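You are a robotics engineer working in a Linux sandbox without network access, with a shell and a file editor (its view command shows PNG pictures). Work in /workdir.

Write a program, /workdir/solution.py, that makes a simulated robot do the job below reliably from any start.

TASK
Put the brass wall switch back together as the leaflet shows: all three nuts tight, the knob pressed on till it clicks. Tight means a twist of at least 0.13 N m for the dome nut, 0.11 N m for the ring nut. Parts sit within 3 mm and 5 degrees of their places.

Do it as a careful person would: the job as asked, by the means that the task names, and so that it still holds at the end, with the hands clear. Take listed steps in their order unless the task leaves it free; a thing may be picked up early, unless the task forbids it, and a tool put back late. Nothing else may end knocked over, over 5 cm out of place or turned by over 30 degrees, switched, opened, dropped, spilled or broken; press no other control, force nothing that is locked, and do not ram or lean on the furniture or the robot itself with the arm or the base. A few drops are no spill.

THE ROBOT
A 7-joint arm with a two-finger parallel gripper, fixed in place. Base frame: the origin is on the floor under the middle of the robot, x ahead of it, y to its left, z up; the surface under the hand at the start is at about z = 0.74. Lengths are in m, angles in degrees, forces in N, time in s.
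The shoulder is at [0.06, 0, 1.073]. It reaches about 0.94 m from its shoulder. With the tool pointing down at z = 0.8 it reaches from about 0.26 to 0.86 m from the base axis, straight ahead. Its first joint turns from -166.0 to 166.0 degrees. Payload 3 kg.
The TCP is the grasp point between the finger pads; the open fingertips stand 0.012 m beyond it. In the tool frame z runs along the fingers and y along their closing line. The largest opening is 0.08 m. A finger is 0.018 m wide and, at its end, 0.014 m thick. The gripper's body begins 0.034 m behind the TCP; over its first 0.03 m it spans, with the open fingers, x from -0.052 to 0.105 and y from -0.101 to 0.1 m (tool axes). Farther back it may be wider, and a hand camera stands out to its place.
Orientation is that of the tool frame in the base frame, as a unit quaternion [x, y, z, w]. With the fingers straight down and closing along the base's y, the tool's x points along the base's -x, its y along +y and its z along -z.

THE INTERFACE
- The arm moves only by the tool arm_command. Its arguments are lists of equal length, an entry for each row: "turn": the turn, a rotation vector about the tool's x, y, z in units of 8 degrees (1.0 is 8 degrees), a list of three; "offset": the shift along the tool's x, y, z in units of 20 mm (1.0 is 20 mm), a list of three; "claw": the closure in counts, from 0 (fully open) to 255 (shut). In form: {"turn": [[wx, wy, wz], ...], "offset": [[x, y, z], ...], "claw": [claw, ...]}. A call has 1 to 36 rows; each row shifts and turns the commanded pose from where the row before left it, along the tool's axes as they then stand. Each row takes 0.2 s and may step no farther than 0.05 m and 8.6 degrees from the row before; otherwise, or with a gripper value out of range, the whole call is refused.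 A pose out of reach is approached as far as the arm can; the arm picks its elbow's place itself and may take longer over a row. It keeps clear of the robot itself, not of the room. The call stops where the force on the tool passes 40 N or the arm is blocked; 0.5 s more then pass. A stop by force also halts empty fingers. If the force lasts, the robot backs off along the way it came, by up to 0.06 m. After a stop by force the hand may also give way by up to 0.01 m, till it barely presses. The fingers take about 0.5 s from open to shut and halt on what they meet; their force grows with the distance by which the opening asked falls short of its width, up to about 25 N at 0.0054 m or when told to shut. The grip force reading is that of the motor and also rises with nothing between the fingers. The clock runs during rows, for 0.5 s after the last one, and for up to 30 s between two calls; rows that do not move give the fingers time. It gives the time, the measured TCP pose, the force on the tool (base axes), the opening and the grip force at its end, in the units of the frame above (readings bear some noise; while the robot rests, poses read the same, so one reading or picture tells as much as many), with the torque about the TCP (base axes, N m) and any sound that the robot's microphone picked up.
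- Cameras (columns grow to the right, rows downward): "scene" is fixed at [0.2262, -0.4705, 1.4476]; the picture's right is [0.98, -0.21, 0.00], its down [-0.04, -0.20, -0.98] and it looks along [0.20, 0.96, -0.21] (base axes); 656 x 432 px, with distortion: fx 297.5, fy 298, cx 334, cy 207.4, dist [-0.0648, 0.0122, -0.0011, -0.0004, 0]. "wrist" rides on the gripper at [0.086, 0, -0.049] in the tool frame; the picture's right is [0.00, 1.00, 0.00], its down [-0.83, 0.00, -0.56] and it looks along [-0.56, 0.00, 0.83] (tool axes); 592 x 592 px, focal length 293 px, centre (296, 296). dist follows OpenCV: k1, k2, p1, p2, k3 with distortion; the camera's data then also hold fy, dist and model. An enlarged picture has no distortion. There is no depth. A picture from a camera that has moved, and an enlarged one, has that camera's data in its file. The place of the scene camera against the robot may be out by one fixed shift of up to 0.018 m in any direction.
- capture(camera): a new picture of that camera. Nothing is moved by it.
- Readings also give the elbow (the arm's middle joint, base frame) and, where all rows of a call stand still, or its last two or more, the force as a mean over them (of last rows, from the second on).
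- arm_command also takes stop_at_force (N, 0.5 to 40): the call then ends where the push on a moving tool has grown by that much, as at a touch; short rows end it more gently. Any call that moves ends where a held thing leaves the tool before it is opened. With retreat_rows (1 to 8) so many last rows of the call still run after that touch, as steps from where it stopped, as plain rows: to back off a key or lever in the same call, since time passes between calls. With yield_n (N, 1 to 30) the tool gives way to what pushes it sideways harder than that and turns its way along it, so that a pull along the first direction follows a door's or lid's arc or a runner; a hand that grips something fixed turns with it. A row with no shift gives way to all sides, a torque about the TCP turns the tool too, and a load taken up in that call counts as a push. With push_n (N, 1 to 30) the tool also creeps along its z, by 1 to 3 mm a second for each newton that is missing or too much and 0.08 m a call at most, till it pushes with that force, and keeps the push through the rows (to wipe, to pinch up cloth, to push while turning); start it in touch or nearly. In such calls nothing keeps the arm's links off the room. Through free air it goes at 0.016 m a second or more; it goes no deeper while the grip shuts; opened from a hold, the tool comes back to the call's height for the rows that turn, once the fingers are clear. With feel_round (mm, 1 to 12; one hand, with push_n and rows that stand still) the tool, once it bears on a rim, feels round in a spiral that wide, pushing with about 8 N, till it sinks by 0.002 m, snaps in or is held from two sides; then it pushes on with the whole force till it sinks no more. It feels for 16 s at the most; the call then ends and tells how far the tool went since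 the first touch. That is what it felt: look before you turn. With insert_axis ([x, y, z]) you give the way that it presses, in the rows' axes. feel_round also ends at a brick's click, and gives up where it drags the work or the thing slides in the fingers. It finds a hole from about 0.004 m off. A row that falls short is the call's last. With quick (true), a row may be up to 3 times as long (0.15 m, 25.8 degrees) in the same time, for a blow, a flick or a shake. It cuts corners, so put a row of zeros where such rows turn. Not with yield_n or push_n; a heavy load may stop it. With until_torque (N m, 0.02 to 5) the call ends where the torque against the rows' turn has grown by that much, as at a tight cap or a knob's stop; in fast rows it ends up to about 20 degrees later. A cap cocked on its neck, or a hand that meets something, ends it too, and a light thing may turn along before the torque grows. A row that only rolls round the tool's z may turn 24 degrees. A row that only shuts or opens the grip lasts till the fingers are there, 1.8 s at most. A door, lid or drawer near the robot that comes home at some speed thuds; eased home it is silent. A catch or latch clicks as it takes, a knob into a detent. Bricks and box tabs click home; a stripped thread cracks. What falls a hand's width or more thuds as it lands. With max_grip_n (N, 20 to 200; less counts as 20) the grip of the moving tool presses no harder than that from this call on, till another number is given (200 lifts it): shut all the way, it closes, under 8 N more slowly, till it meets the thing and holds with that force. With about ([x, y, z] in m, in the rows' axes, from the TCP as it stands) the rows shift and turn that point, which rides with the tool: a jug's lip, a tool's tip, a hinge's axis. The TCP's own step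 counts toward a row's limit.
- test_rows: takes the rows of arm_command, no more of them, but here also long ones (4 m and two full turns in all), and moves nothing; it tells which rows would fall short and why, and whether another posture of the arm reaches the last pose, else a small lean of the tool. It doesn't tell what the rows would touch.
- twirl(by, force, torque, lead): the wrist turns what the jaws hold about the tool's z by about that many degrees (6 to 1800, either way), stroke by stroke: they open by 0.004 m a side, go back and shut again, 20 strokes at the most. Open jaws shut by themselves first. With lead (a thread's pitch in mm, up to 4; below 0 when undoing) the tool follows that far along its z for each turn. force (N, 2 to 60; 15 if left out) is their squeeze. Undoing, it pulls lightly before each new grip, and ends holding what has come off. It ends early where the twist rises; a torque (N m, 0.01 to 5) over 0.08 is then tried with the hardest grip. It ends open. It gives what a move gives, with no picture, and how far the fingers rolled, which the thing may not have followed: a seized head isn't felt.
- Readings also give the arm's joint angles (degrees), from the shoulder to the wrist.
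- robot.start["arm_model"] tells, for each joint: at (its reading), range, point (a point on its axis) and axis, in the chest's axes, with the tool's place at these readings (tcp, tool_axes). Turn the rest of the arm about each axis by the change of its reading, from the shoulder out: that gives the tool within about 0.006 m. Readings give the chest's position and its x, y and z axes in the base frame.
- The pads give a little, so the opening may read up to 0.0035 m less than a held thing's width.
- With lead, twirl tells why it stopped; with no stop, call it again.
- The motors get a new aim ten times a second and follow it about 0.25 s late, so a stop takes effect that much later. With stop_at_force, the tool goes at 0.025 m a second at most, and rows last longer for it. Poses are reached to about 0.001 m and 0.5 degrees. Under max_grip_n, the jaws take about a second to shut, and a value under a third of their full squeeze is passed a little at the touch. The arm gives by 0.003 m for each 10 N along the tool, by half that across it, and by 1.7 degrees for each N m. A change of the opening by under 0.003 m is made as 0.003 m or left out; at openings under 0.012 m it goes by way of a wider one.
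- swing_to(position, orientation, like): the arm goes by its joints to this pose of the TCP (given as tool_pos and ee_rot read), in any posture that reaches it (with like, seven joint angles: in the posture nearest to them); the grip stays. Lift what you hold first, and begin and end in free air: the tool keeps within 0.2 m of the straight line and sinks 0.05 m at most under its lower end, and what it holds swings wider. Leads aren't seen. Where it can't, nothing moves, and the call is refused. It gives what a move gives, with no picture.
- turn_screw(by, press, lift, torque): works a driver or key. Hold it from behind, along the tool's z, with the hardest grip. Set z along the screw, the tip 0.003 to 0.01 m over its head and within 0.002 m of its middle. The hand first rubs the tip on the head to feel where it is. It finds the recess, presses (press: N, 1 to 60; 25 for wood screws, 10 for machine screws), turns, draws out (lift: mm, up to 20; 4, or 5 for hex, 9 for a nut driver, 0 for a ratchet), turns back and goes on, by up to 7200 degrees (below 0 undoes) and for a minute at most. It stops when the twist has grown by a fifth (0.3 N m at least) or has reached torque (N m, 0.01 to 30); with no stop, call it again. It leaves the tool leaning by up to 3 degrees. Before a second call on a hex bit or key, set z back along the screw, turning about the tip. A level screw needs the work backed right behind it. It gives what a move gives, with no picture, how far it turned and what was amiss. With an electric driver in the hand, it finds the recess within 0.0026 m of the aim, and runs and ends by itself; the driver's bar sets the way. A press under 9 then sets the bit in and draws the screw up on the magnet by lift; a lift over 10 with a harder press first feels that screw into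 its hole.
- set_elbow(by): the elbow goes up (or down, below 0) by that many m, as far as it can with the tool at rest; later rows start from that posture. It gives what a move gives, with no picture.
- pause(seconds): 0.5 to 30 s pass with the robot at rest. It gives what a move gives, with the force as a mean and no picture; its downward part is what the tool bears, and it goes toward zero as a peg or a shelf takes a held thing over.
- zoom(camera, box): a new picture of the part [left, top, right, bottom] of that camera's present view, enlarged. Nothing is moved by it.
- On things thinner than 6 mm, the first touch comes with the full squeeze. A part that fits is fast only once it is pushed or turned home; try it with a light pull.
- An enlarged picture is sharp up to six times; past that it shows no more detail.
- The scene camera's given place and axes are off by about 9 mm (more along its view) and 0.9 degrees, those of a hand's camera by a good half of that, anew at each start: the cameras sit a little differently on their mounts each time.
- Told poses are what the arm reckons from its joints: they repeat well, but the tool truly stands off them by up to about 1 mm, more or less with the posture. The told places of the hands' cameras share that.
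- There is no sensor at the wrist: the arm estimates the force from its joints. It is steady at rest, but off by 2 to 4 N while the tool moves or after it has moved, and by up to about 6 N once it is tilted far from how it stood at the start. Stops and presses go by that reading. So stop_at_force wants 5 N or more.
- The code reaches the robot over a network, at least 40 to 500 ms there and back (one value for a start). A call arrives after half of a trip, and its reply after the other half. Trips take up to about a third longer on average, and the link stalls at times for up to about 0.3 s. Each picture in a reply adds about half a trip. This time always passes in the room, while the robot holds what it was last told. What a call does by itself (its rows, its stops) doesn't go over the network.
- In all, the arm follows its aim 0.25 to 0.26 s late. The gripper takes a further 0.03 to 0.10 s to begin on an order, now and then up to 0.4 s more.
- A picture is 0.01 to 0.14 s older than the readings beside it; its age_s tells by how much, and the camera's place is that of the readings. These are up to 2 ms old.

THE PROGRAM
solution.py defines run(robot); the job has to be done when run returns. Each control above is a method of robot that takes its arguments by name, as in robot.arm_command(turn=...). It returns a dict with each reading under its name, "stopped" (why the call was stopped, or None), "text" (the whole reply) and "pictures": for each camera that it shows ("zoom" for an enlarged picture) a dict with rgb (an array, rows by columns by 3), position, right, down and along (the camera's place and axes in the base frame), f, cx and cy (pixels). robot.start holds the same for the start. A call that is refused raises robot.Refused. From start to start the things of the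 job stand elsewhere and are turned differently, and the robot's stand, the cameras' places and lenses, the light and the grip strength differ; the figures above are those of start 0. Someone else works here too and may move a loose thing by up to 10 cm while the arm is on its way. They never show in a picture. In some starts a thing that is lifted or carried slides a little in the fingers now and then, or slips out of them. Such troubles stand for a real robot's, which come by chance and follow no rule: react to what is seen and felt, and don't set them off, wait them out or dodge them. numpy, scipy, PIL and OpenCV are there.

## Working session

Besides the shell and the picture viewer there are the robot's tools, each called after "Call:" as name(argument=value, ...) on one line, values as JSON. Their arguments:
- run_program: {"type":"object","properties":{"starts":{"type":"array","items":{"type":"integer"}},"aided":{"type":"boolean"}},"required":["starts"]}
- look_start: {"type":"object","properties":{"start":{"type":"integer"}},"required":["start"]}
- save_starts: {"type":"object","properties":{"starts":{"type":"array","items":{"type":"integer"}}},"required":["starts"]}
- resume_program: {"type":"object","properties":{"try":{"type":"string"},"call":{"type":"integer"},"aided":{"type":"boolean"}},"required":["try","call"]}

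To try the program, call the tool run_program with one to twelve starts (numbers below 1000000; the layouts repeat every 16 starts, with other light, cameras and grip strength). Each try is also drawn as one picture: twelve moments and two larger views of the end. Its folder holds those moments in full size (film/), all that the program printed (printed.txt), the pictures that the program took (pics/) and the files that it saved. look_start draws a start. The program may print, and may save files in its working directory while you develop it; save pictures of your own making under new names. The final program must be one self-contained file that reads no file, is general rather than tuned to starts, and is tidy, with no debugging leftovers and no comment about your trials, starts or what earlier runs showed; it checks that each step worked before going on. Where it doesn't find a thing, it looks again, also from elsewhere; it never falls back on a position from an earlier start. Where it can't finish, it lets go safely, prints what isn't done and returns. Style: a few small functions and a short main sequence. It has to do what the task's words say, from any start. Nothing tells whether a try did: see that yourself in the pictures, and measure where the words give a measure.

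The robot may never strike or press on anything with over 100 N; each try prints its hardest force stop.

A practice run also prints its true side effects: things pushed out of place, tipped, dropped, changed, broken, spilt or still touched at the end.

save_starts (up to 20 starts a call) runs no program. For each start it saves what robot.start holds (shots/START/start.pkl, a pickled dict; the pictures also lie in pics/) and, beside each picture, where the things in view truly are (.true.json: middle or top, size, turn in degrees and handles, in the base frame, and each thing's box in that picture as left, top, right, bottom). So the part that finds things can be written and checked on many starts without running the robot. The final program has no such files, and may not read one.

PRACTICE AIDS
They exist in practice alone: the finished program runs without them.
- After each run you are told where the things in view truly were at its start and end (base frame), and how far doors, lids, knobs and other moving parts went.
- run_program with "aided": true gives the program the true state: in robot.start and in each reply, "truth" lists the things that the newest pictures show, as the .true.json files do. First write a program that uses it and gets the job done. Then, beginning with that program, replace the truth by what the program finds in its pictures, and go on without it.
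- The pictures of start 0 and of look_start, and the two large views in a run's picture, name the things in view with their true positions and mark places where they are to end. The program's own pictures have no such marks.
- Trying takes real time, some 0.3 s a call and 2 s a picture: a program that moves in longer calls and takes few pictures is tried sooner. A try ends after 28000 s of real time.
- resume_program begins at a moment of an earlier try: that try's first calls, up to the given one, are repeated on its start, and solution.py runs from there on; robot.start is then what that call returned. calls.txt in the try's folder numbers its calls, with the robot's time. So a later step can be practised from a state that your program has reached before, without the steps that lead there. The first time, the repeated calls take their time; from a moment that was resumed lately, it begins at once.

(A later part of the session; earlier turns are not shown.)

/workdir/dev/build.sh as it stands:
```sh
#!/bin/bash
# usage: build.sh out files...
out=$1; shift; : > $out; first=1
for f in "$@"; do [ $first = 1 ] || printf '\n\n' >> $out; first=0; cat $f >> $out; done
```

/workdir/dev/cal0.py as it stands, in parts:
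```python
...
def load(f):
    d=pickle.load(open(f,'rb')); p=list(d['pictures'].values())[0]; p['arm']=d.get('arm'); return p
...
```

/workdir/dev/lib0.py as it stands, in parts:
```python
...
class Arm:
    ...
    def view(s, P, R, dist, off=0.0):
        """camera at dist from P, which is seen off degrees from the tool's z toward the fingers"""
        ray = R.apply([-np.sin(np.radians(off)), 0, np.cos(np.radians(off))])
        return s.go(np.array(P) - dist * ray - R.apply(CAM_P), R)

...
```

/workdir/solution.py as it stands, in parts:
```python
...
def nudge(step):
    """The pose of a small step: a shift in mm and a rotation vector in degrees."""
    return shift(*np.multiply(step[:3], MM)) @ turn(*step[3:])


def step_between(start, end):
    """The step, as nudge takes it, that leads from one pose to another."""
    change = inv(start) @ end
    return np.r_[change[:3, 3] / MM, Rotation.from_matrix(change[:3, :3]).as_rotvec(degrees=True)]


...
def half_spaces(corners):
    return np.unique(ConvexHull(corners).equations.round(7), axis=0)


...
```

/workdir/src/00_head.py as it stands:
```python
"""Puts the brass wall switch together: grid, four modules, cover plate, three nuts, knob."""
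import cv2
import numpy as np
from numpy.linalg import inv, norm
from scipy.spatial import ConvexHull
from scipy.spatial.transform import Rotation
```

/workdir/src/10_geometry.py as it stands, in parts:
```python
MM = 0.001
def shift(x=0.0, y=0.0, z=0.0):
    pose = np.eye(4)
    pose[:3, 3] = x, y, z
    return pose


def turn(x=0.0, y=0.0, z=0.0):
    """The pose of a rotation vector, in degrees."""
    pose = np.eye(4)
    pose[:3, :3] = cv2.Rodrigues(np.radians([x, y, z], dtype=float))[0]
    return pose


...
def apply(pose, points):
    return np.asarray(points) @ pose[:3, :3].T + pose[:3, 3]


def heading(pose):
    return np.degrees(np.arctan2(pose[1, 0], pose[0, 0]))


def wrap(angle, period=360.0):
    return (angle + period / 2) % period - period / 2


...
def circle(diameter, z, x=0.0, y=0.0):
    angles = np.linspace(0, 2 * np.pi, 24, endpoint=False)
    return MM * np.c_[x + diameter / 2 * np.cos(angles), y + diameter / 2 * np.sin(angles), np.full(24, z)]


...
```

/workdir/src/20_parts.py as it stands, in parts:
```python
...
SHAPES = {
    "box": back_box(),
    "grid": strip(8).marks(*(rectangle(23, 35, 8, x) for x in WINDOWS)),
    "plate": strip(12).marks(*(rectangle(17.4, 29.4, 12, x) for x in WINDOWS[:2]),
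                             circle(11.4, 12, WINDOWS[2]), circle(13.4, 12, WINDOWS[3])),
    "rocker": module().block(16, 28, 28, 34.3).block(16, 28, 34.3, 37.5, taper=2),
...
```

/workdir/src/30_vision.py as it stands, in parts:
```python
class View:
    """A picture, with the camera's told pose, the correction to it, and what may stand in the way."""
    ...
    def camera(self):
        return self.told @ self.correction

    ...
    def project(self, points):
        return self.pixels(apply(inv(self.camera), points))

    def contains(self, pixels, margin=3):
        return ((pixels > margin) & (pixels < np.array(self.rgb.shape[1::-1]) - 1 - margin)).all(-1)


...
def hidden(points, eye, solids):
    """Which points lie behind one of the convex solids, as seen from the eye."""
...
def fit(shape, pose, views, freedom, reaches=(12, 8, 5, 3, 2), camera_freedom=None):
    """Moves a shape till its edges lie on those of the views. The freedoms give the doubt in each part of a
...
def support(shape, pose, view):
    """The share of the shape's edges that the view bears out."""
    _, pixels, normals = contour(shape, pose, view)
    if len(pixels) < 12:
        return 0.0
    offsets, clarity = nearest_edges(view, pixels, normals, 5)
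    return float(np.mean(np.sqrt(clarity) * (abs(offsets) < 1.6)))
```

```bash
cd /workdir; head -14 runs/014_start0/printed.txt | cut -c1-220; ls runs/014_start0 runs/014_start0/pics | tr '\n' ' '; tail -3 runs/014_start0/calls.txt
```

```text
ring seen [-0.03  0.19  0.33  0.    0.01  0.  ] 0.6672501564025879
down z 0.7576 e [ 0.86  0.12 -3.    0.1  -0.66  0.03] F [-0.6, -0.9, 1.5] T [0.12, -0.17, 0.02] w 0.0309 0.1 stopped in row 8: the force on the tool changed by as much a 370.8 {}
grip z 0.7577 e None F [-0.4, -0.7, 0.7] T [0.09, -0.19, 0.01] w 0.017 25.1  371.8 {}
lifted z 0.8702 e None F [-1.4, -0.5, -0.7] T [0.03, -0.17, -0.04] w 0.017 24.9  373.2 {}
ring held [0.4  0.01 0.2  0.13 0.15 0.  ] 0.8349003791809082 [ 0.04  0.19 18.4 ]
near z 0.8303 e [ 0.05 -0.    0.2  -0.1   0.13  0.07] F [-0.1, -1.5, 0.7] T [0.14, 0.04, -0.05] w 0.017 25.2  379.1 {}
ring held [ 0.25 -0.   -0.09  0.05 -0.49 -0.  ] 0.8370830416679382 [-0.21  0.19 18.5 ]
touch z 0.8301 e [ 0.05 -0.   -8.6  -0.08  0.24  0.07] F [0.2, -1.4, 1.8] T [0.17, -0.02, -0.06] w 0.017 25.1 stopped in row 5: the force on the tool changed by as much a 380.9 {}
nut bottom [15.63  0.04 72.6 ]
touch yaw 165 [15.41  0.17 91.  ] F [0.2, -1.4, 1.8] T -0.06 0.017 stopped in row 5: the force on the tool changed by [(-113.0, 0.812, 0)] 380.9 28
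ring held [ 0.24 -0.   -0.09  0.04 -0.47 -0.  ] 0.8390321731567383 [-0.2   0.18 18.49]
first yaw 105 [15.49  0.1  90.9 ] F [-0.9, -3.2, -0.1] T -0.11 0.017  [(-173.0, 0.812, 1)] 382.3 33
back yaw 165 [15.77 -0.18 79.3 ] F [-0.6, -0.1, 0.5] T -0.03 0.0231  [(-173.0, 0.812, 0)] 385.8 36
turn yaw 105 [15.77 -0.61 79.2 ] F [-0.8, -3.6, 1.0] T -0.07 0.0174  [(127.0, 0.812, 0)] 388.3 42
runs/014_start0: calls.txt film film.png pics printed.txt ring_h0.png ring_h1.png ring_h2.png ring_seen.png solution.py  runs/014_start0/pics: 178_zoom.json 178_zoom.png 183_zoom.json 183_zoom.png 189_zoom.json 189_zoom.png 195_zoom.json 195_zoom.png 197_zoom.json 197_zoom.png 201_zoom.json 201_zoom.png 223_zoom.json 223_zoom.png 250_zoom.json 250_zoom.png 210 452.9 s arm_command
211 454.2 s arm_command
212 455.9 s arm_command
```

```bash
cd /workdir; cat > src/35_search.py <<'E'
def edge_map(view, spots):
    """The picture's edges on a grid of spots, as complex numbers: the angle is twice the edge's own, the size tends
    to 1 with its contrast. Also gives where the view shows the spots."""
    pixels = view.project(spots)
    plan = cv2.remap(view.tones, pixels.astype(np.float32), None, cv2.INTER_LINEAR)
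    down, across = np.gradient(cv2.GaussianBlur(plan, (0, 0), 0.8), axis=(0, 1))
    edges = ((across + 1j * down) ** 2).sum(2)
    shown = view.contains(pixels) & (view.focal * 0.23 > pixels[..., 1] - view.centre[1])
    shown[shown] = ~hidden(spots[shown], view.camera[:3, 3], view.blockers)
    return shown * edges / (abs(edges) + 0.05), shown


def stencil(shape, height, angle, cell):
    """The edges that a turned shape has at a height, in the form of edge_map."""
    edges = apply(turn(z=angle), shape.edges[(abs(shape.edges[..., 2] - height) < 0.5 * MM).all(1)])[..., :2] / cell
    half = int(abs(edges).max()) + 1
    pattern = np.zeros((2 * half + 1, 2 * half + 1), complex)
    for start, end in edges:
        run = complex(*(end - start))
        spots = np.rint(np.linspace(start, end, int(abs(run)) + 2)).astype(int) + half
        pattern[spots[:, 1], spots[:, 0]] = -run ** 2 / abs(run) ** 2
    return pattern / abs(pattern).sum()


def search(shape, height, views, frame, area, count, cell=1.5 * MM):
    """The likeliest poses of a shape that stands in the area (x0, x1, y0, y1) of a frame, by its face at a height."""
    xs, ys = np.arange(*area[:2], cell), np.arange(*area[2:], cell)
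    spots = apply(frame, np.stack(np.broadcast_arrays(xs, ys[:, None], height), -1))
    edges, shown = map(sum, zip(*(edge_map(view, spots) for view in views)))
    edges = (edges / (shown + 0.3)).astype(np.complex64)
    length, width = np.ptp(shape.corners, axis=0)[:2]
    angles = np.arange(0, 180, np.degrees(3 * cell / length)) if length != width else [0]
    scores = np.stack([sum(cv2.filter2D(part(edges).copy(), -1, part(stencil(shape, height, angle, cell)).astype(np.float32))
                           for part in (np.real, np.imag)) for angle in angles])
    best, poses = scores.max(0), []
    for _ in range(count):
        row, column = np.unravel_index(best.argmax(), best.shape)
        poses.append((frame @ shift(xs[column], ys[row]) @ turn(z=angles[scores[:, row, column].argmax()]), best[row, column]))
        cv2.circle(best, (int(column), int(row)), int(min(length, width) / 2 / cell), -1, -1)
    return poses
E
cat > dev/t1.py <<'E'
import pickle,time,sys
for s in range(16):
    st=pickle.load(open(f'shots/{s}/start.pkl','rb'))
    v=View(st['pictures']['wrist'],np.eye(4)); t=time.time()
    c=search(SHAPES['box'],0.014,[v],shift(z=0.74),(0.2,0.95,-0.4,0.8),4,2*MM)
    out=[]
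    for T,sc in c:
        T=fit(SHAPES['box'],T,[v],(10,10,10,1,1,10),(5,4,3,2)); out.append((support(SHAPES['box'],T,v),sc,T))
    b=max(out,key=lambda x:x[0]); T=b[2]
    print(s,[('%.2f/%.2f'%o[:2]) for o in out],T[:3,3].round(3),round(wrap(heading(T),180),1),np.round(st['tool_pos'],2),st['chest position'],'%.1fs'%(time.time()-t))
E
dev/build.sh tmp/t.py src/00* src/10* src/20* src/3* dev/t1.py; python3 tmp/t.py
```

```text
0 ['0.78/0.56', '0.58/0.32', '0.50/0.27', '0.30/0.27'] [0.49  0.43  0.744] -45.8 [0.28 0.48 1.08] [0.0002, 0.0001, 1.0729] 2.7s
1 ['0.39/0.28', '0.32/0.22', '0.29/0.20', '0.32/0.20'] [0.319 0.488 0.738] 45.3 [0.21 0.51 1.07] [-0.0001, 0.0003, 1.0732] 2.6s
2 ['0.41/0.25', '0.42/0.23', '0.44/0.21', '0.17/0.21'] [0.235 0.342 0.736] -44.6 [0.08 0.39 1.08] [-0.0, -0.0, 1.0729] 2.7s
3 ['0.50/0.30', '0.36/0.27', '0.39/0.26', '0.47/0.26'] [0.434 0.238 0.743] 89.6 [0.35 0.32 1.08] [0.0001, -0.0001, 1.0729] 2.6s
4 ['0.89/0.28', '0.28/0.27', '0.36/0.20', '0.32/0.19'] [0.515 0.397 0.733] -45.3 [0.19 0.47 1.08] [0.0001, -0.0001, 1.073] 2.6s
5 ['0.41/0.25', '0.51/0.25', '0.39/0.23', '0.40/0.23'] [0.359 0.268 0.742] -42.6 [0.03 0.44 1.11] [0.0001, 0.0, 1.0732] 2.5s
6 ['0.72/0.45', '0.44/0.28', '0.49/0.24', '0.43/0.23'] [0.525 0.462 0.741] -45.1 [0.42 0.25 1.02] [-0.0001, -0.0001, 1.0729] 2.6s
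7 ['0.74/0.53', '0.39/0.32', '0.35/0.28', '0.31/0.26'] [0.493 0.5   0.728] -44.4 [0.36 0.43 1.05] [-0.0, 0.0001, 1.073] 2.6s
8 ['0.38/0.24', '0.43/0.23', '0.44/0.22', '0.38/0.20'] [0.326 0.334 0.734] -44.5 [0.09 0.45 1.07] [-0.0, 0.0, 1.073] 2.6s
9 ['0.52/0.20', '0.52/0.15', '0.43/0.13', '0.24/0.12'] [0.248 0.306 0.74 ] -44.6 [0.01 0.42 1.01] [0.0, -0.0001, 1.073] 2.5s
10 ['0.29/0.30', '0.96/0.28', '0.24/0.21', '0.27/0.21'] [0.635 0.43  0.743] -44.9 [0.33 0.43 1.07] [-0.0001, -0.0001, 1.0731] 2.7s
11 ['0.23/0.28', '0.35/0.27', '0.42/0.24', '0.31/0.23'] [0.47  0.226 0.743] -42.9 [0.33 0.38 1.01] [0.0002, -0.0001, 1.073] 2.8s
12 ['0.97/0.53', '0.41/0.28', '0.63/0.26', '0.38/0.26'] [0.485 0.429 0.74 ] -45.2 [0.41 0.18 1.05] [-0.0001, 0.0001, 1.0729] 2.8s
13 ['0.89/0.47', '0.39/0.25', '0.37/0.25', '0.42/0.25'] [0.461 0.473 0.742] -44.7 [0.19 0.48 1.1 ] [-0.0001, -0.0, 1.0728] 2.7s
14 ['0.37/0.29', '0.47/0.25', '0.22/0.22', '0.38/0.20'] [0.261 0.362 0.741] -42.8 [0.02 0.43 1.06] [0.0, -0.0001, 1.073] 2.7s
15 ['0.28/0.29', '0.44/0.25', '0.38/0.21', '0.33/0.21'] [0.33  0.31  0.737] -45.6 [0.16 0.49 1.04] [0.0002, 0.0, 1.073] 2.7s
```

```bash
cd /workdir; ls runs/014_start0/film | head -30; ls runs/002_start1/pics runs/003_start0/pics runs/004_start0/pics runs/005_start0/pics runs/006_start0/pics | grep -v json | tr '\n' ' '; cat dev/e1.py dev/e2.py | head -70
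```

```text
00_251s.png
01_316s.png
02_316s.png
03_359s.png
04_379s.png
05_379s.png
06_399s.png
07_399s.png
08_422s.png
09_446s.png
10_446s.png
11_456s.png
runs/002_start1/pics: 000_scene.png 000_wrist.png  runs/003_start0/pics: 000_scene.png 000_wrist.png 002_wrist.png 004_wrist.png 005_zoom.png 006_zoom.png 007_zoom.png 008_zoom.png 009_wrist.png  runs/004_start0/pics: 000_scene.png 000_wrist.png  runs/005_start0/pics: 000_scene.png 000_wrist.png 003_wrist.png 006_wrist.png 008_wrist.png 010_wrist.png 013_wrist.png 015_wrist.png 017_wrist.png 020_wrist.png 022_wrist.png 025_wrist.png 027_wrist.png 029_wrist.png 032_wrist.png 034_wrist.png 039_zoom.png 044_zoom.png 049_zoom.png 054_zoom.png 059_zoom.png 064_zoom.png 068_zoom.png 073_zoom.png 078_zoom.png 083_zoom.png 088_zoom.png 093_zoom.png 097_zoom.png 102_zoom.png 107_zoom.png 111_zoom.png 113_zoom.png 114_zoom.png 120_zoom.png 124_zoom.png 129_zoom.png 133_zoom.png 138_zoom.png 143_zoom.png 147_zoom.png 152_zoom.png 157_zoom.png 161_zoom.png 166_zoom.png 167_zoom.png 168_zoom.png 172_zoom.png 177_zoom.png 181_zoom.png 186_zoom.png  runs/006_start0/pics: 000_scene.png 000_wrist.png 003_zoom.png 006_zoom.png 008_zoom.png 011_zoom.png 013_zoom.png 015_zoom.png 020_zoom.png 022_zoom.png 025_zoom.png 027_zoom.png 029_zoom.png 030_zoom.png 035_zoom.png 038_zoom.png 040_zoom.png def run(robot):
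    a = Arm(robot)
    print(robot.start.keys())
    print(robot.start.get('truth'))
    r = a.go([0.40, 0.38, 1.05], down(38))
    print(r['text']); print(r.keys())
    pic = a.shot('a0')
    r = a.go([0.40, 0.38, 1.0], down(38, -25))
    pic = a.shot('a1')
    for i, b in enumerate([[100,150,300,350],[296,150,496,350],[100,300,300,500],[296,300,496,500]]):
        z = a.zoom(b, f'z{i}')
        print({k: (v.shape if k == 'rgb' else v) for k, v in z.items()})
    r = robot.capture(camera='wrist'); print(r['text']); print(r.get('truth'))
def run(robot):
    a = Arm(robot)
    a.go([0.40, 0.38, 1.0], down(45))
    def z(off=(0,0,0), turn=(0,0,0), n=1):
        p0, R0 = a.p, a.R
        a.last = robot.arm_command(turn=[[t/8 for t in turn]]+[[0,0,0]]*(n-1), offset=[[o/20 for o in off]]+[[0,0,0]]*(n-1), claw=[0]*n)
        print(off, turn, n, 'moved', R0.inv().apply(a.p-p0)*1000, np.degrees((R0.inv()*a.R).as_rotvec()), a.p, a.last['wrist_force'], a.last['torque'], a.last['joint angles'])
    for i in range(3): z()
    z(n=5)
    for i in range(6): z((0.3,0,0))
    for i in range(6): z((-0.3,0,0))
    for i in range(6): z((0,0.3,0))
    for i in range(6): z((0,-0.3,0))
    for i in range(4): z((0,0,0.3))
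    for i in range(4): z((0,0,-0.3))
    for i in range(4): z(turn=(0,0,0.2))
    for i in range(4): z(turn=(0.2,0,0))
    for i in range(4): z(turn=(0,0.2,0))
    for i in range(3):
        z((20,0,0)); z((-20,0,0)); z((0,20,0)); z((0,-20,0)); z((0,0,20)); z((0,0,-20))
    print(robot.test_rows(turn=[[0,0,0]], offset=[[-25,0,10]], claw=[0]))
    print(robot.test_rows(turn=[[0,0,0]], offset=[[-5,0,10]], claw=[0]))
    print(robot.pause(seconds=1)['text'])
```

View /workdir/runs/014_start0/film.png

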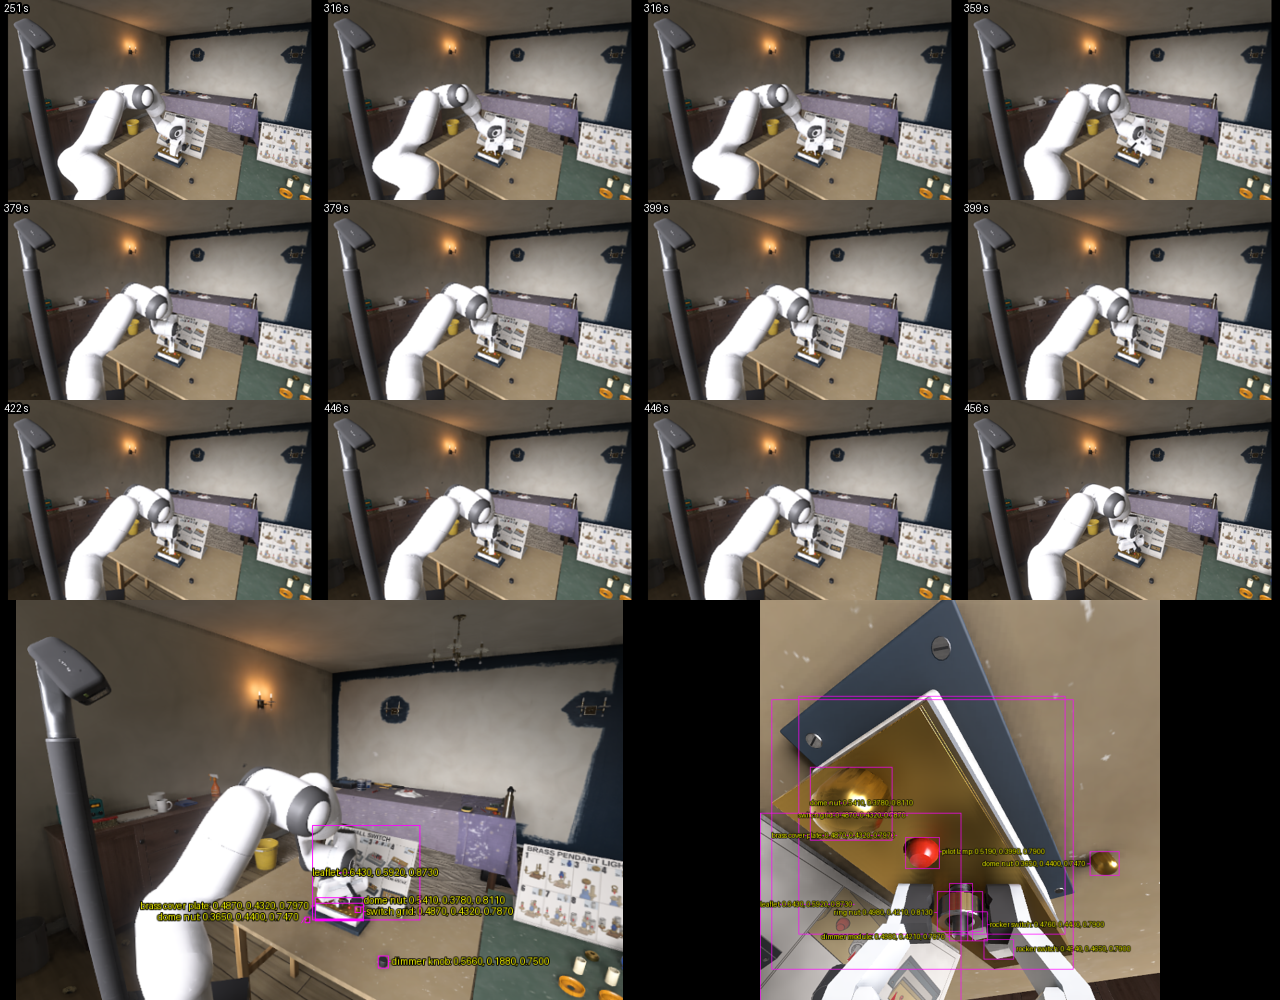

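```bash
cd /workdir; cat > src/40_hand.py <<'E'
DOWN = turn(y=180)
SHOULDER = np.array([0.06, 0.0, 1.073])
ROLL_RANGE = (-105, 195)
OPEN = 0.08


def azimuth(pose):
    return np.degrees(np.arctan2(*(pose[:3, 3] - SHOULDER)[1::-1]))


def yaw(tool):
    """Where the hand camera looks, counted on the turn that the wrist can make."""
    middle = azimuth(tool) + np.mean(ROLL_RANGE)
    return middle + wrap(heading(tool @ turn(z=90)) - 90 - middle)


def path(start, goal, stride):
    """Poses along a straight line, turning the way that the wrist allows."""
    first, last = yaw(start), yaw(goal)
    lean, way = step_between(turn(z=-first) @ start, turn(z=-last) @ goal)[3:], (goal - start)[:3, 3]
    poses, count = [], int(max(norm(way) / stride, norm(lean) / 6, abs(last - first) / 8) * 1.02) + 1
    if norm(lean) + abs(last - first) > 8 * count:
        count = int((norm(lean) + abs(last - first)) / 8) + 1
    for share in np.linspace(0, 1, count + 1):
        poses.append(turn(z=(last - first) * share) @ start @ turn(*lean * share))
        poses[-1][:3, 3] = start[:3, 3] + way * share
    return poses


def fingers(opening):
    """The corners of the fingers' tips and shanks, in the tool frame."""
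    outlines = [(9.5, ((0, 12), (14.5, 12), (14.5, -8), (0, -8))), (11, ((7, -8), (16, -4), (27, -22), (27, -34), (17, -34)))]
    return [np.array([(x * MM, side * (opening / 2 + y * MM), z * MM) for x in (-half, half) for y, z in outline])
            for half, outline in outlines for side in (-1, 1)]


class Hand:
    """The gripper and its camera."""

    def __init__(self, robot):
        self.robot, self.reply = robot, robot.start
        self.aim, self.asked, self.correction = self.pose, self.opening, np.eye(4)
        self.mount = inv(self.pose) @ View(robot.start["pictures"]["wrist"], self.correction).told

    @property
    def pose(self):
        return shift(*self.reply["tool_pos"]) @ turn(*Rotation.from_quat(self.reply["ee_rot"]).as_rotvec(degrees=True))

    @property
    def opening(self):
        return self.reply["grip_width"]

    def rows(self, steps, **guard):
        steps, claw = np.array(steps, float), round(255 * (1 - np.clip(self.asked / OPEN, 0, 1)))
        self.reply = self.robot.arm_command(offset=(steps[:, :3] / 20).tolist(), turn=(steps[:, 3:] / 8).tolist(),
                                            claw=[claw] * len(steps), **guard)
        return not self.reply["stopped"]

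    def move(self, goal, stride=0.04, **guard):
        """Goes straight to a pose; tells whether it got there."""
        poses = path(self.aim, goal, stride) + [goal]
        steps = [step_between(*pair) for pair in zip(poses, poses[1:])]
        free = all(self.rows(steps[first:first + 36], **guard) for first in range(0, len(steps), 36))
        miss = step_between(goal, self.pose)
        arrived = free and norm(miss[:3]) < 4 and norm(miss[3:]) < 3
        self.aim = goal @ nudge(0.3 * miss * (not guard)) if arrived else self.pose
        return arrived

    def grip(self, opening):
        self.asked = opening
        self.rows([np.zeros(6)])

    def look(self, points=None, blockers=()):
        """A view of the points, enlarged to fit them, or all that the camera sees."""
        if points is None:
            picture = self.robot.capture(camera="wrist")["pictures"]["wrist"]
        else:
            whole = self.robot.start["pictures"]["wrist"]
            local, size = apply(inv(self.pose @ self.mount @ self.correction), points), len(whole["rgb"])
            pixels = size / 2 + whole["f"] * local[:, :2] / local[:, 2:].clip(1e-3)
            half = np.clip(np.ptp(pixels, axis=0).max() / 2 + 20, size / 12 + 1, size / 2)
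            middle = np.clip((pixels.min(0) + pixels.max(0)) / 2, half, size - half)
            box = np.r_[middle - half, middle + half].round().astype(int).tolist()
            picture = self.robot.zoom(camera="wrist", box=box)["pictures"]["zoom"]
        own = [half_spaces(apply(self.pose, corners)) for corners in fingers(self.opening)]
        return View(picture, self.correction, own + list(blockers))
E
cat > src/50_box.py <<'E'
TABLE = 0.74
RIM = 42 * MM


def spot_box(view, frame, area):
    """The box's pose as one view has it, or None."""
    shape = SHAPES["box"]
    guesses = [pose for height in (14 * MM, RIM) for pose, _ in search(shape, height, [view], frame, area, 3, 2 * MM)]
    zoom = view.focal / 300
    poses = [fit(shape, pose, [view], (10, 10, 15, 1, 1, 10), [round(reach * zoom) for reach in (6, 5, 4, 3)] + [3, 2]) for pose in guesses]
    pose = max(poses, key=lambda pose: support(shape, pose, view))
    print("spot", round(support(shape, pose, view), 2), [round(support(shape, p, view), 2) for p in poses], pose[:3, 3].round(4))
    return pose if support(shape, pose, view) > 0.6 else None


def upright(pose, z):
    return shift(*pose[:2, 3], z) @ turn(z=heading(pose))


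def find_box(hand):
    """Looks round for the box. Its frame has y away from the robot."""
    first = azimuth(hand.pose)
    for bearing in first + np.array([-20, -50, 5, -80]):
        hand.move(shift(*SHOULDER[:2], 1.09) @ turn(z=bearing) @ shift(0.55) @ DOWN)
        box = spot_box(hand.look(), shift(*SHOULDER[:2], TABLE) @ turn(z=bearing), (0.4, 0.92, -0.4, 0.4))
        if box is not None:
            return shift(*box[:2, 3], TABLE) @ turn(z=azimuth(box) - 90 + wrap(heading(box) - azimuth(box) + 90, 180))


def solve_mount(sightings, box):
    """The camera's correction and the box's pose that fit all sightings best."""
    corners = SHAPES["box"].corners[:16]

    def misses(step):
        pose = box @ nudge([*step[6:8], 0, 0, 0, step[8]])
        gaps = [view.pixels(apply(inv(view.told @ nudge(step[:6])) @ pose, corners)) - view.project(apply(seen @ turn(z=180 * (abs(wrap(heading(seen) - heading(box))) > 90)), corners))
                for view, seen in sightings]
        return np.r_[np.ravel([gap * 300 / view.focal for gap, (view, _) in zip(gaps, sightings)]), step[:6] / (30, 30, 30, 3, 3, 3)]

    result = least_squares(misses, np.zeros(9), loss="soft_l1", f_scale=0.5)
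    step = result.x
    print("mount", step.round(2), "rms", np.sqrt((result.fun[:-6].reshape(len(sightings), -1) ** 2).mean(1)).round(2))
    return nudge(step[:6]), box @ nudge([*step[6:8], 0, 0, 0, step[8]])
E
sed -i 's/^from scipy.spatial import ConvexHull/from scipy.optimize import least_squares\nfrom scipy.spatial import ConvexHull/' src/00_head.py
cat > dev/c1.py <<'E'
def run(robot):
    import time, pickle; t0 = time.time()
    np.set_printoptions(precision=4, suppress=True, linewidth=160)
    hand = Hand(robot); hand.grip(OPEN)
    box = find_box(hand)
    if box is None: print('no box'); return
    shape = SHAPES['box']; sightings = []; data = {'survey': [], 'cal': []}
    def keep(v): return dict(rgb=v.rgb, position=v.told[:3, 3], right=v.told[:3, 0], down=v.told[:3, 1], along=v.told[:3, 2], f=v.focal, cx=v.centre[0] + .5, cy=v.centre[1] + .5, tool=hand.pose)
    def station(x, y, z, psi):
        at = box @ shift(x, y, z); b = heading(box) + 90 + psi; b = azimuth(at) + np.clip(b - azimuth(at) if False else psi + wrap(heading(box) + 90 - azimuth(at)), -100, 190)
        ok = hand.move(shift(*at[:3, 3]) @ turn(z=b) @ DOWN)
        if not ok: print('short', x, y, z, psi, hand.reply['stopped'], hand.pose[:3, 3] - at[:3, 3])
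    def sight():
        v = hand.look(apply(box, shape.corners * 1.1)); data['cal'].append(keep(v))
        seen = spot_box(v, box, (-0.16, 0.16, -0.11, 0.11))
        if seen is not None: sightings.append((v, seen))
    for x, y, psi, cal in [(0.23, -0.05, -90, 0), (0.03, -0.04, -90, 1), (0, -0.06, 0, 1), (-0.23, -0.05, 90, 0), (-0.03, -0.04, 90, 1), (0, 0, 180, 1)]:
        station(x, y, 0.29, psi); data['survey'].append(keep(hand.look()))
        if cal: sight()
    hand.correction, box = solve_mount(sightings, box)
    for psi in (180, 90, 0, -90):
        station(0, 0, 0.125, psi); sight()
    hand.correction, box = solve_mount(sightings, box)
    data['box0'], data['corr0'] = box, hand.correction
    hand.grip(0.041); zs = []
    for psi in (-90, 90):
        top = box @ shift(z=RIM + 0.012) @ turn(z=90 + psi) @ DOWN
        hand.move(shift(z=0.06) @ top); hand.move(shift(z=0.006) @ top)
        for k in range(2):
            ok = hand.move(shift(z=-0.006) @ top, 0.0005, stop_at_force=6)
            zs.append(hand.pose[2, 3] - 0.012 - RIM); print('touch', psi, ok, round(zs[-1], 4), hand.reply['wrist_force'])
            hand.move(shift(z=0.004) @ top)
        hand.move(shift(z=0.07) @ top)
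    data['touch'] = zs
    hand.grip(OPEN); station(0, -0.1, 0.29, 0); data['survey'].append(keep(hand.look()))
    pickle.dump(data, open('data.pkl', 'wb'))
    print('time', hand.reply['clock'], round(time.time() - t0))
E
dev/build.sh solution.py src/[0-5]* dev/c1.py; python3 -c "import solution"
```

```text
(no output)
```

Call:
run_program(starts=[0,11])

```text
start 0: the program ran to its end; ended at 81 s after 45 calls; force stops 0; side effects: none; picture: runs/015_start0/film.png
truly, at the start (base frame, m): switch grid middle [0.227, 0.677, 0.744], turned 51.0 degrees; rocker switch middle [0.3, 0.531, 0.759], turned 118.0 degrees; rocker switch middle [0.308, 0.387, 0.759], turned -137.0 degrees; dimmer module middle [0.551, 0.47, 0.766], turned -57.0 degrees; pilot lamp middle [0.38, 0.591, 0.759], turned 115.0 degrees; brass cover plate middle [0.719, 0.221, 0.746], turned 36.0 degrees; dome nut middle [0.365, 0.44, 0.747], turned 166.0 degrees; dome nut middle [0.279, 0.448, 0.747], turned 37.0 degrees; ring nut middle [0.596, 0.348, 0.744], turned -143.0 degrees; dimmer knob middle [0.566, 0.188, 0.75], turned 117.0 degrees
truly, at the end (base frame, m): switch grid middle [0.227, 0.677, 0.744], turned 51.0 degrees; rocker switch middle [0.3, 0.531, 0.759], turned 118.0 degrees; rocker switch middle [0.308, 0.387, 0.759], turned -137.0 degrees; dimmer module middle [0.551, 0.47, 0.766], turned -57.0 degrees; pilot lamp middle [0.38, 0.591, 0.759], turned 115.0 degrees; brass cover plate middle [0.719, 0.221, 0.746], turned 36.0 degrees; dome nut middle [0.365, 0.44, 0.747], turned 166.0 degrees; dome nut middle [0.279, 0.448, 0.747], turned 37.0 degrees; ring nut middle [0.596, 0.348, 0.744], turned -143.0 degrees; dimmer knob middle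 [0.566, 0.188, 0.75], turned 117.0 degrees; leaflet middle [0.642, 0.591, 0.873], turned -45.0 degrees
spot 0.79 [0.79, 0.48, 0.34, 0.79, 0.33, 0.33] [0.4883 0.4318 0.749 ]
spot 0.69 [0.69, 0.31, 0.37, 0.68, 0.32, 0.38] [0.4872 0.4316 0.749 ]
spot 0.77 [0.77, 0.32, 0.43, 0.77, 0.45, 0.45] [0.4878 0.4315 0.7493]
spot 0.66 [0.66, 0.35, 0.39, 0.66, 0.37, 0.3] [0.4877 0.4318 0.7493]
spot 0.68 [0.68, 0.31, 0.22, 0.68, 0.32, 0.28] [0.4867 0.4324 0.7493]
mount [-0.43 -5.7   7.65 -0.06  0.31 -0.41 -0.99 -0.62  0.52] rms [0.14 0.52 0.25 0.1 ]
spot 0.7 [0.7, 0.31, 0.29, 0.66, 0.36, 0.44] [0.4878 0.4324 0.7401]
spot 0.71 [0.66, 0.31, 0.4, 0.71, 0.3, 0.63] [0.4883 0.4316 0.7382]
spot 0.68 [0.52, 0.33, 0.35, 0.68, 0.48, 0.2] [0.4872 0.4306 0.7389]
spot 0.68 [0.68, 0.52, 0.28, 0.68, 0.37, 0.53] [0.4865 0.4323 0.7398]
mount [ 0.61 -4.26  7.89  0.15  0.09 -0.32  0.22  0.08 -0.2 ] rms [0.1  0.59 0.2  0.39 1.19 1.44 1.95 0.29]
touch -90 False 0.7413 [-0.8, -1.8, 2.1]
touch -90 False 0.7416 [0.1, -2.3, 1.2]
touch 90 False 0.7414 [-0.1, -0.5, 2.3]
touch 90 False 0.7413 [0.1, -1.7, 1.2]
time 80.4 80

start 11: the program ran to its end; ended at 89 s after 45 calls; force stops 0; side effects: none; picture: runs/015_start11/film.png
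truly, at the start (base frame, m): switch grid middle [0.411, 0.687, 0.744], turned 37.0 degrees; rocker switch middle [0.531, 0.684, 0.759], turned -105.0 degrees; rocker switch middle [0.488, 0.529, 0.759], turned -55.0 degrees; dimmer module middle [0.636, 0.609, 0.766], turned -151.0 degrees; pilot lamp middle [0.244, 0.684, 0.759], turned 26.0 degrees; brass cover plate middle [0.84, 0.355, 0.746], turned 118.0 degrees; dome nut middle [0.45, 0.592, 0.747], turned -133.0 degrees; dome nut middle [0.754, 0.237, 0.747], turned -8.0 degrees; ring nut middle [0.564, 0.343, 0.744], turned 97.0 degrees; dimmer knob middle [0.451, 0.45, 0.75], turned -105.0 degrees
truly, at the end (base frame, m): switch grid middle [0.411, 0.687, 0.744], turned 37.0 degrees; rocker switch middle [0.531, 0.684, 0.759], turned -105.0 degrees; rocker switch middle [0.488, 0.529, 0.759], turned -55.0 degrees; dimmer module middle [0.636, 0.609, 0.766], turned -151.0 degrees; pilot lamp middle [0.244, 0.684, 0.759], turned 26.0 degrees; brass cover plate middle [0.84, 0.355, 0.746], turned 118.0 degrees; dome nut middle [0.45, 0.592, 0.747], turned -133.0 degrees; dome nut middle [0.754, 0.237, 0.747], turned -8.0 degrees; ring nut middle [0.564, 0.343, 0.744], turned 97.0 degrees; dimmer knob middle [0.451, 0.45, 0.75], turned -105.0 degrees; leaflet middle [0.763, 0.706, 0.873], turned -45.0 degrees
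spot 0.91 [0.91, 0.27, 0.26, 0.9, 0.42, 0.45] [0.5982 0.5399 0.7377]
spot 0.77 [0.77, 0.35, 0.37, 0.77, 0.36, 0.2] [0.5973 0.5357 0.739 ]
spot 0.76 [0.76, 0.36, 0.26, 0.76, 0.39, 0.36] [0.5959 0.54   0.7392]
spot 0.76 [0.76, 0.39, 0.3, 0.76, 0.26, 0.4] [0.5915 0.5378 0.7396]
spot 0.94 [0.94, 0.29, 0.31, 0.94, 0.31, 0.48] [0.5929 0.5341 0.7394]
mount [-2.78 -4.12 -2.57 -0.33  0.35 -0.18 -0.65 -4.99  0.2 ] rms [0.35 0.78 0.29 0.19]
spot 0.79 [0.79, 0.26, 0.31, 0.55, 0.3, 0.22] [0.5948 0.5374 0.7397]
spot 0.73 [0.72, 0.39, 0.41, 0.73, 0.35, 0.55] [0.5946 0.5366 0.7383]
spot 0.73 [0.69, 0.32, 0.47, 0.73, 0.21, 0.47] [0.594  0.5371 0.7395]
spot 0.75 [0.75, 0.38, 0.3, 0.5, 0.31, 0.37] [0.594  0.5379 0.7392]
mount [-3.45 -2.54 -2.51 -0.09  0.48 -0.24 -0.16  0.26  0.12] rms [0.43 0.74 0.42 0.36 0.16 1.16 0.42 0.56]
touch -90 False 0.7418 [-1.1, 0.2, 0.9]
touch -90 False 0.7415 [-0.7, -0.7, 0.1]
touch 90 False 0.7414 [-1.8, -0.5, 2.2]
touch 90 False 0.7416 [-0.7, -0.7, 1.7]
time 88.8 86
```

```bash
cd /workdir; sed -i 's/^    print("spot".*$//; s/^    print("mount".*$/    print("mount", step[:6].round(2), np.sqrt((result.fun[:-6].reshape(len(sightings), -1) ** 2).mean(1)).round(1))/' src/50_box.py; sed -i "s/; print('touch', psi, ok, round(zs\[-1\], 4), hand.reply\['wrist_force'\])//; s/    data\['touch'\] = zs/    data['touch'] = zs; print(np.array(zs))/" dev/c1.py; dev/build.sh solution.py src/[0-5]* dev/c1.py; python3 -c "import solution"
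```

```text
(no output)
```

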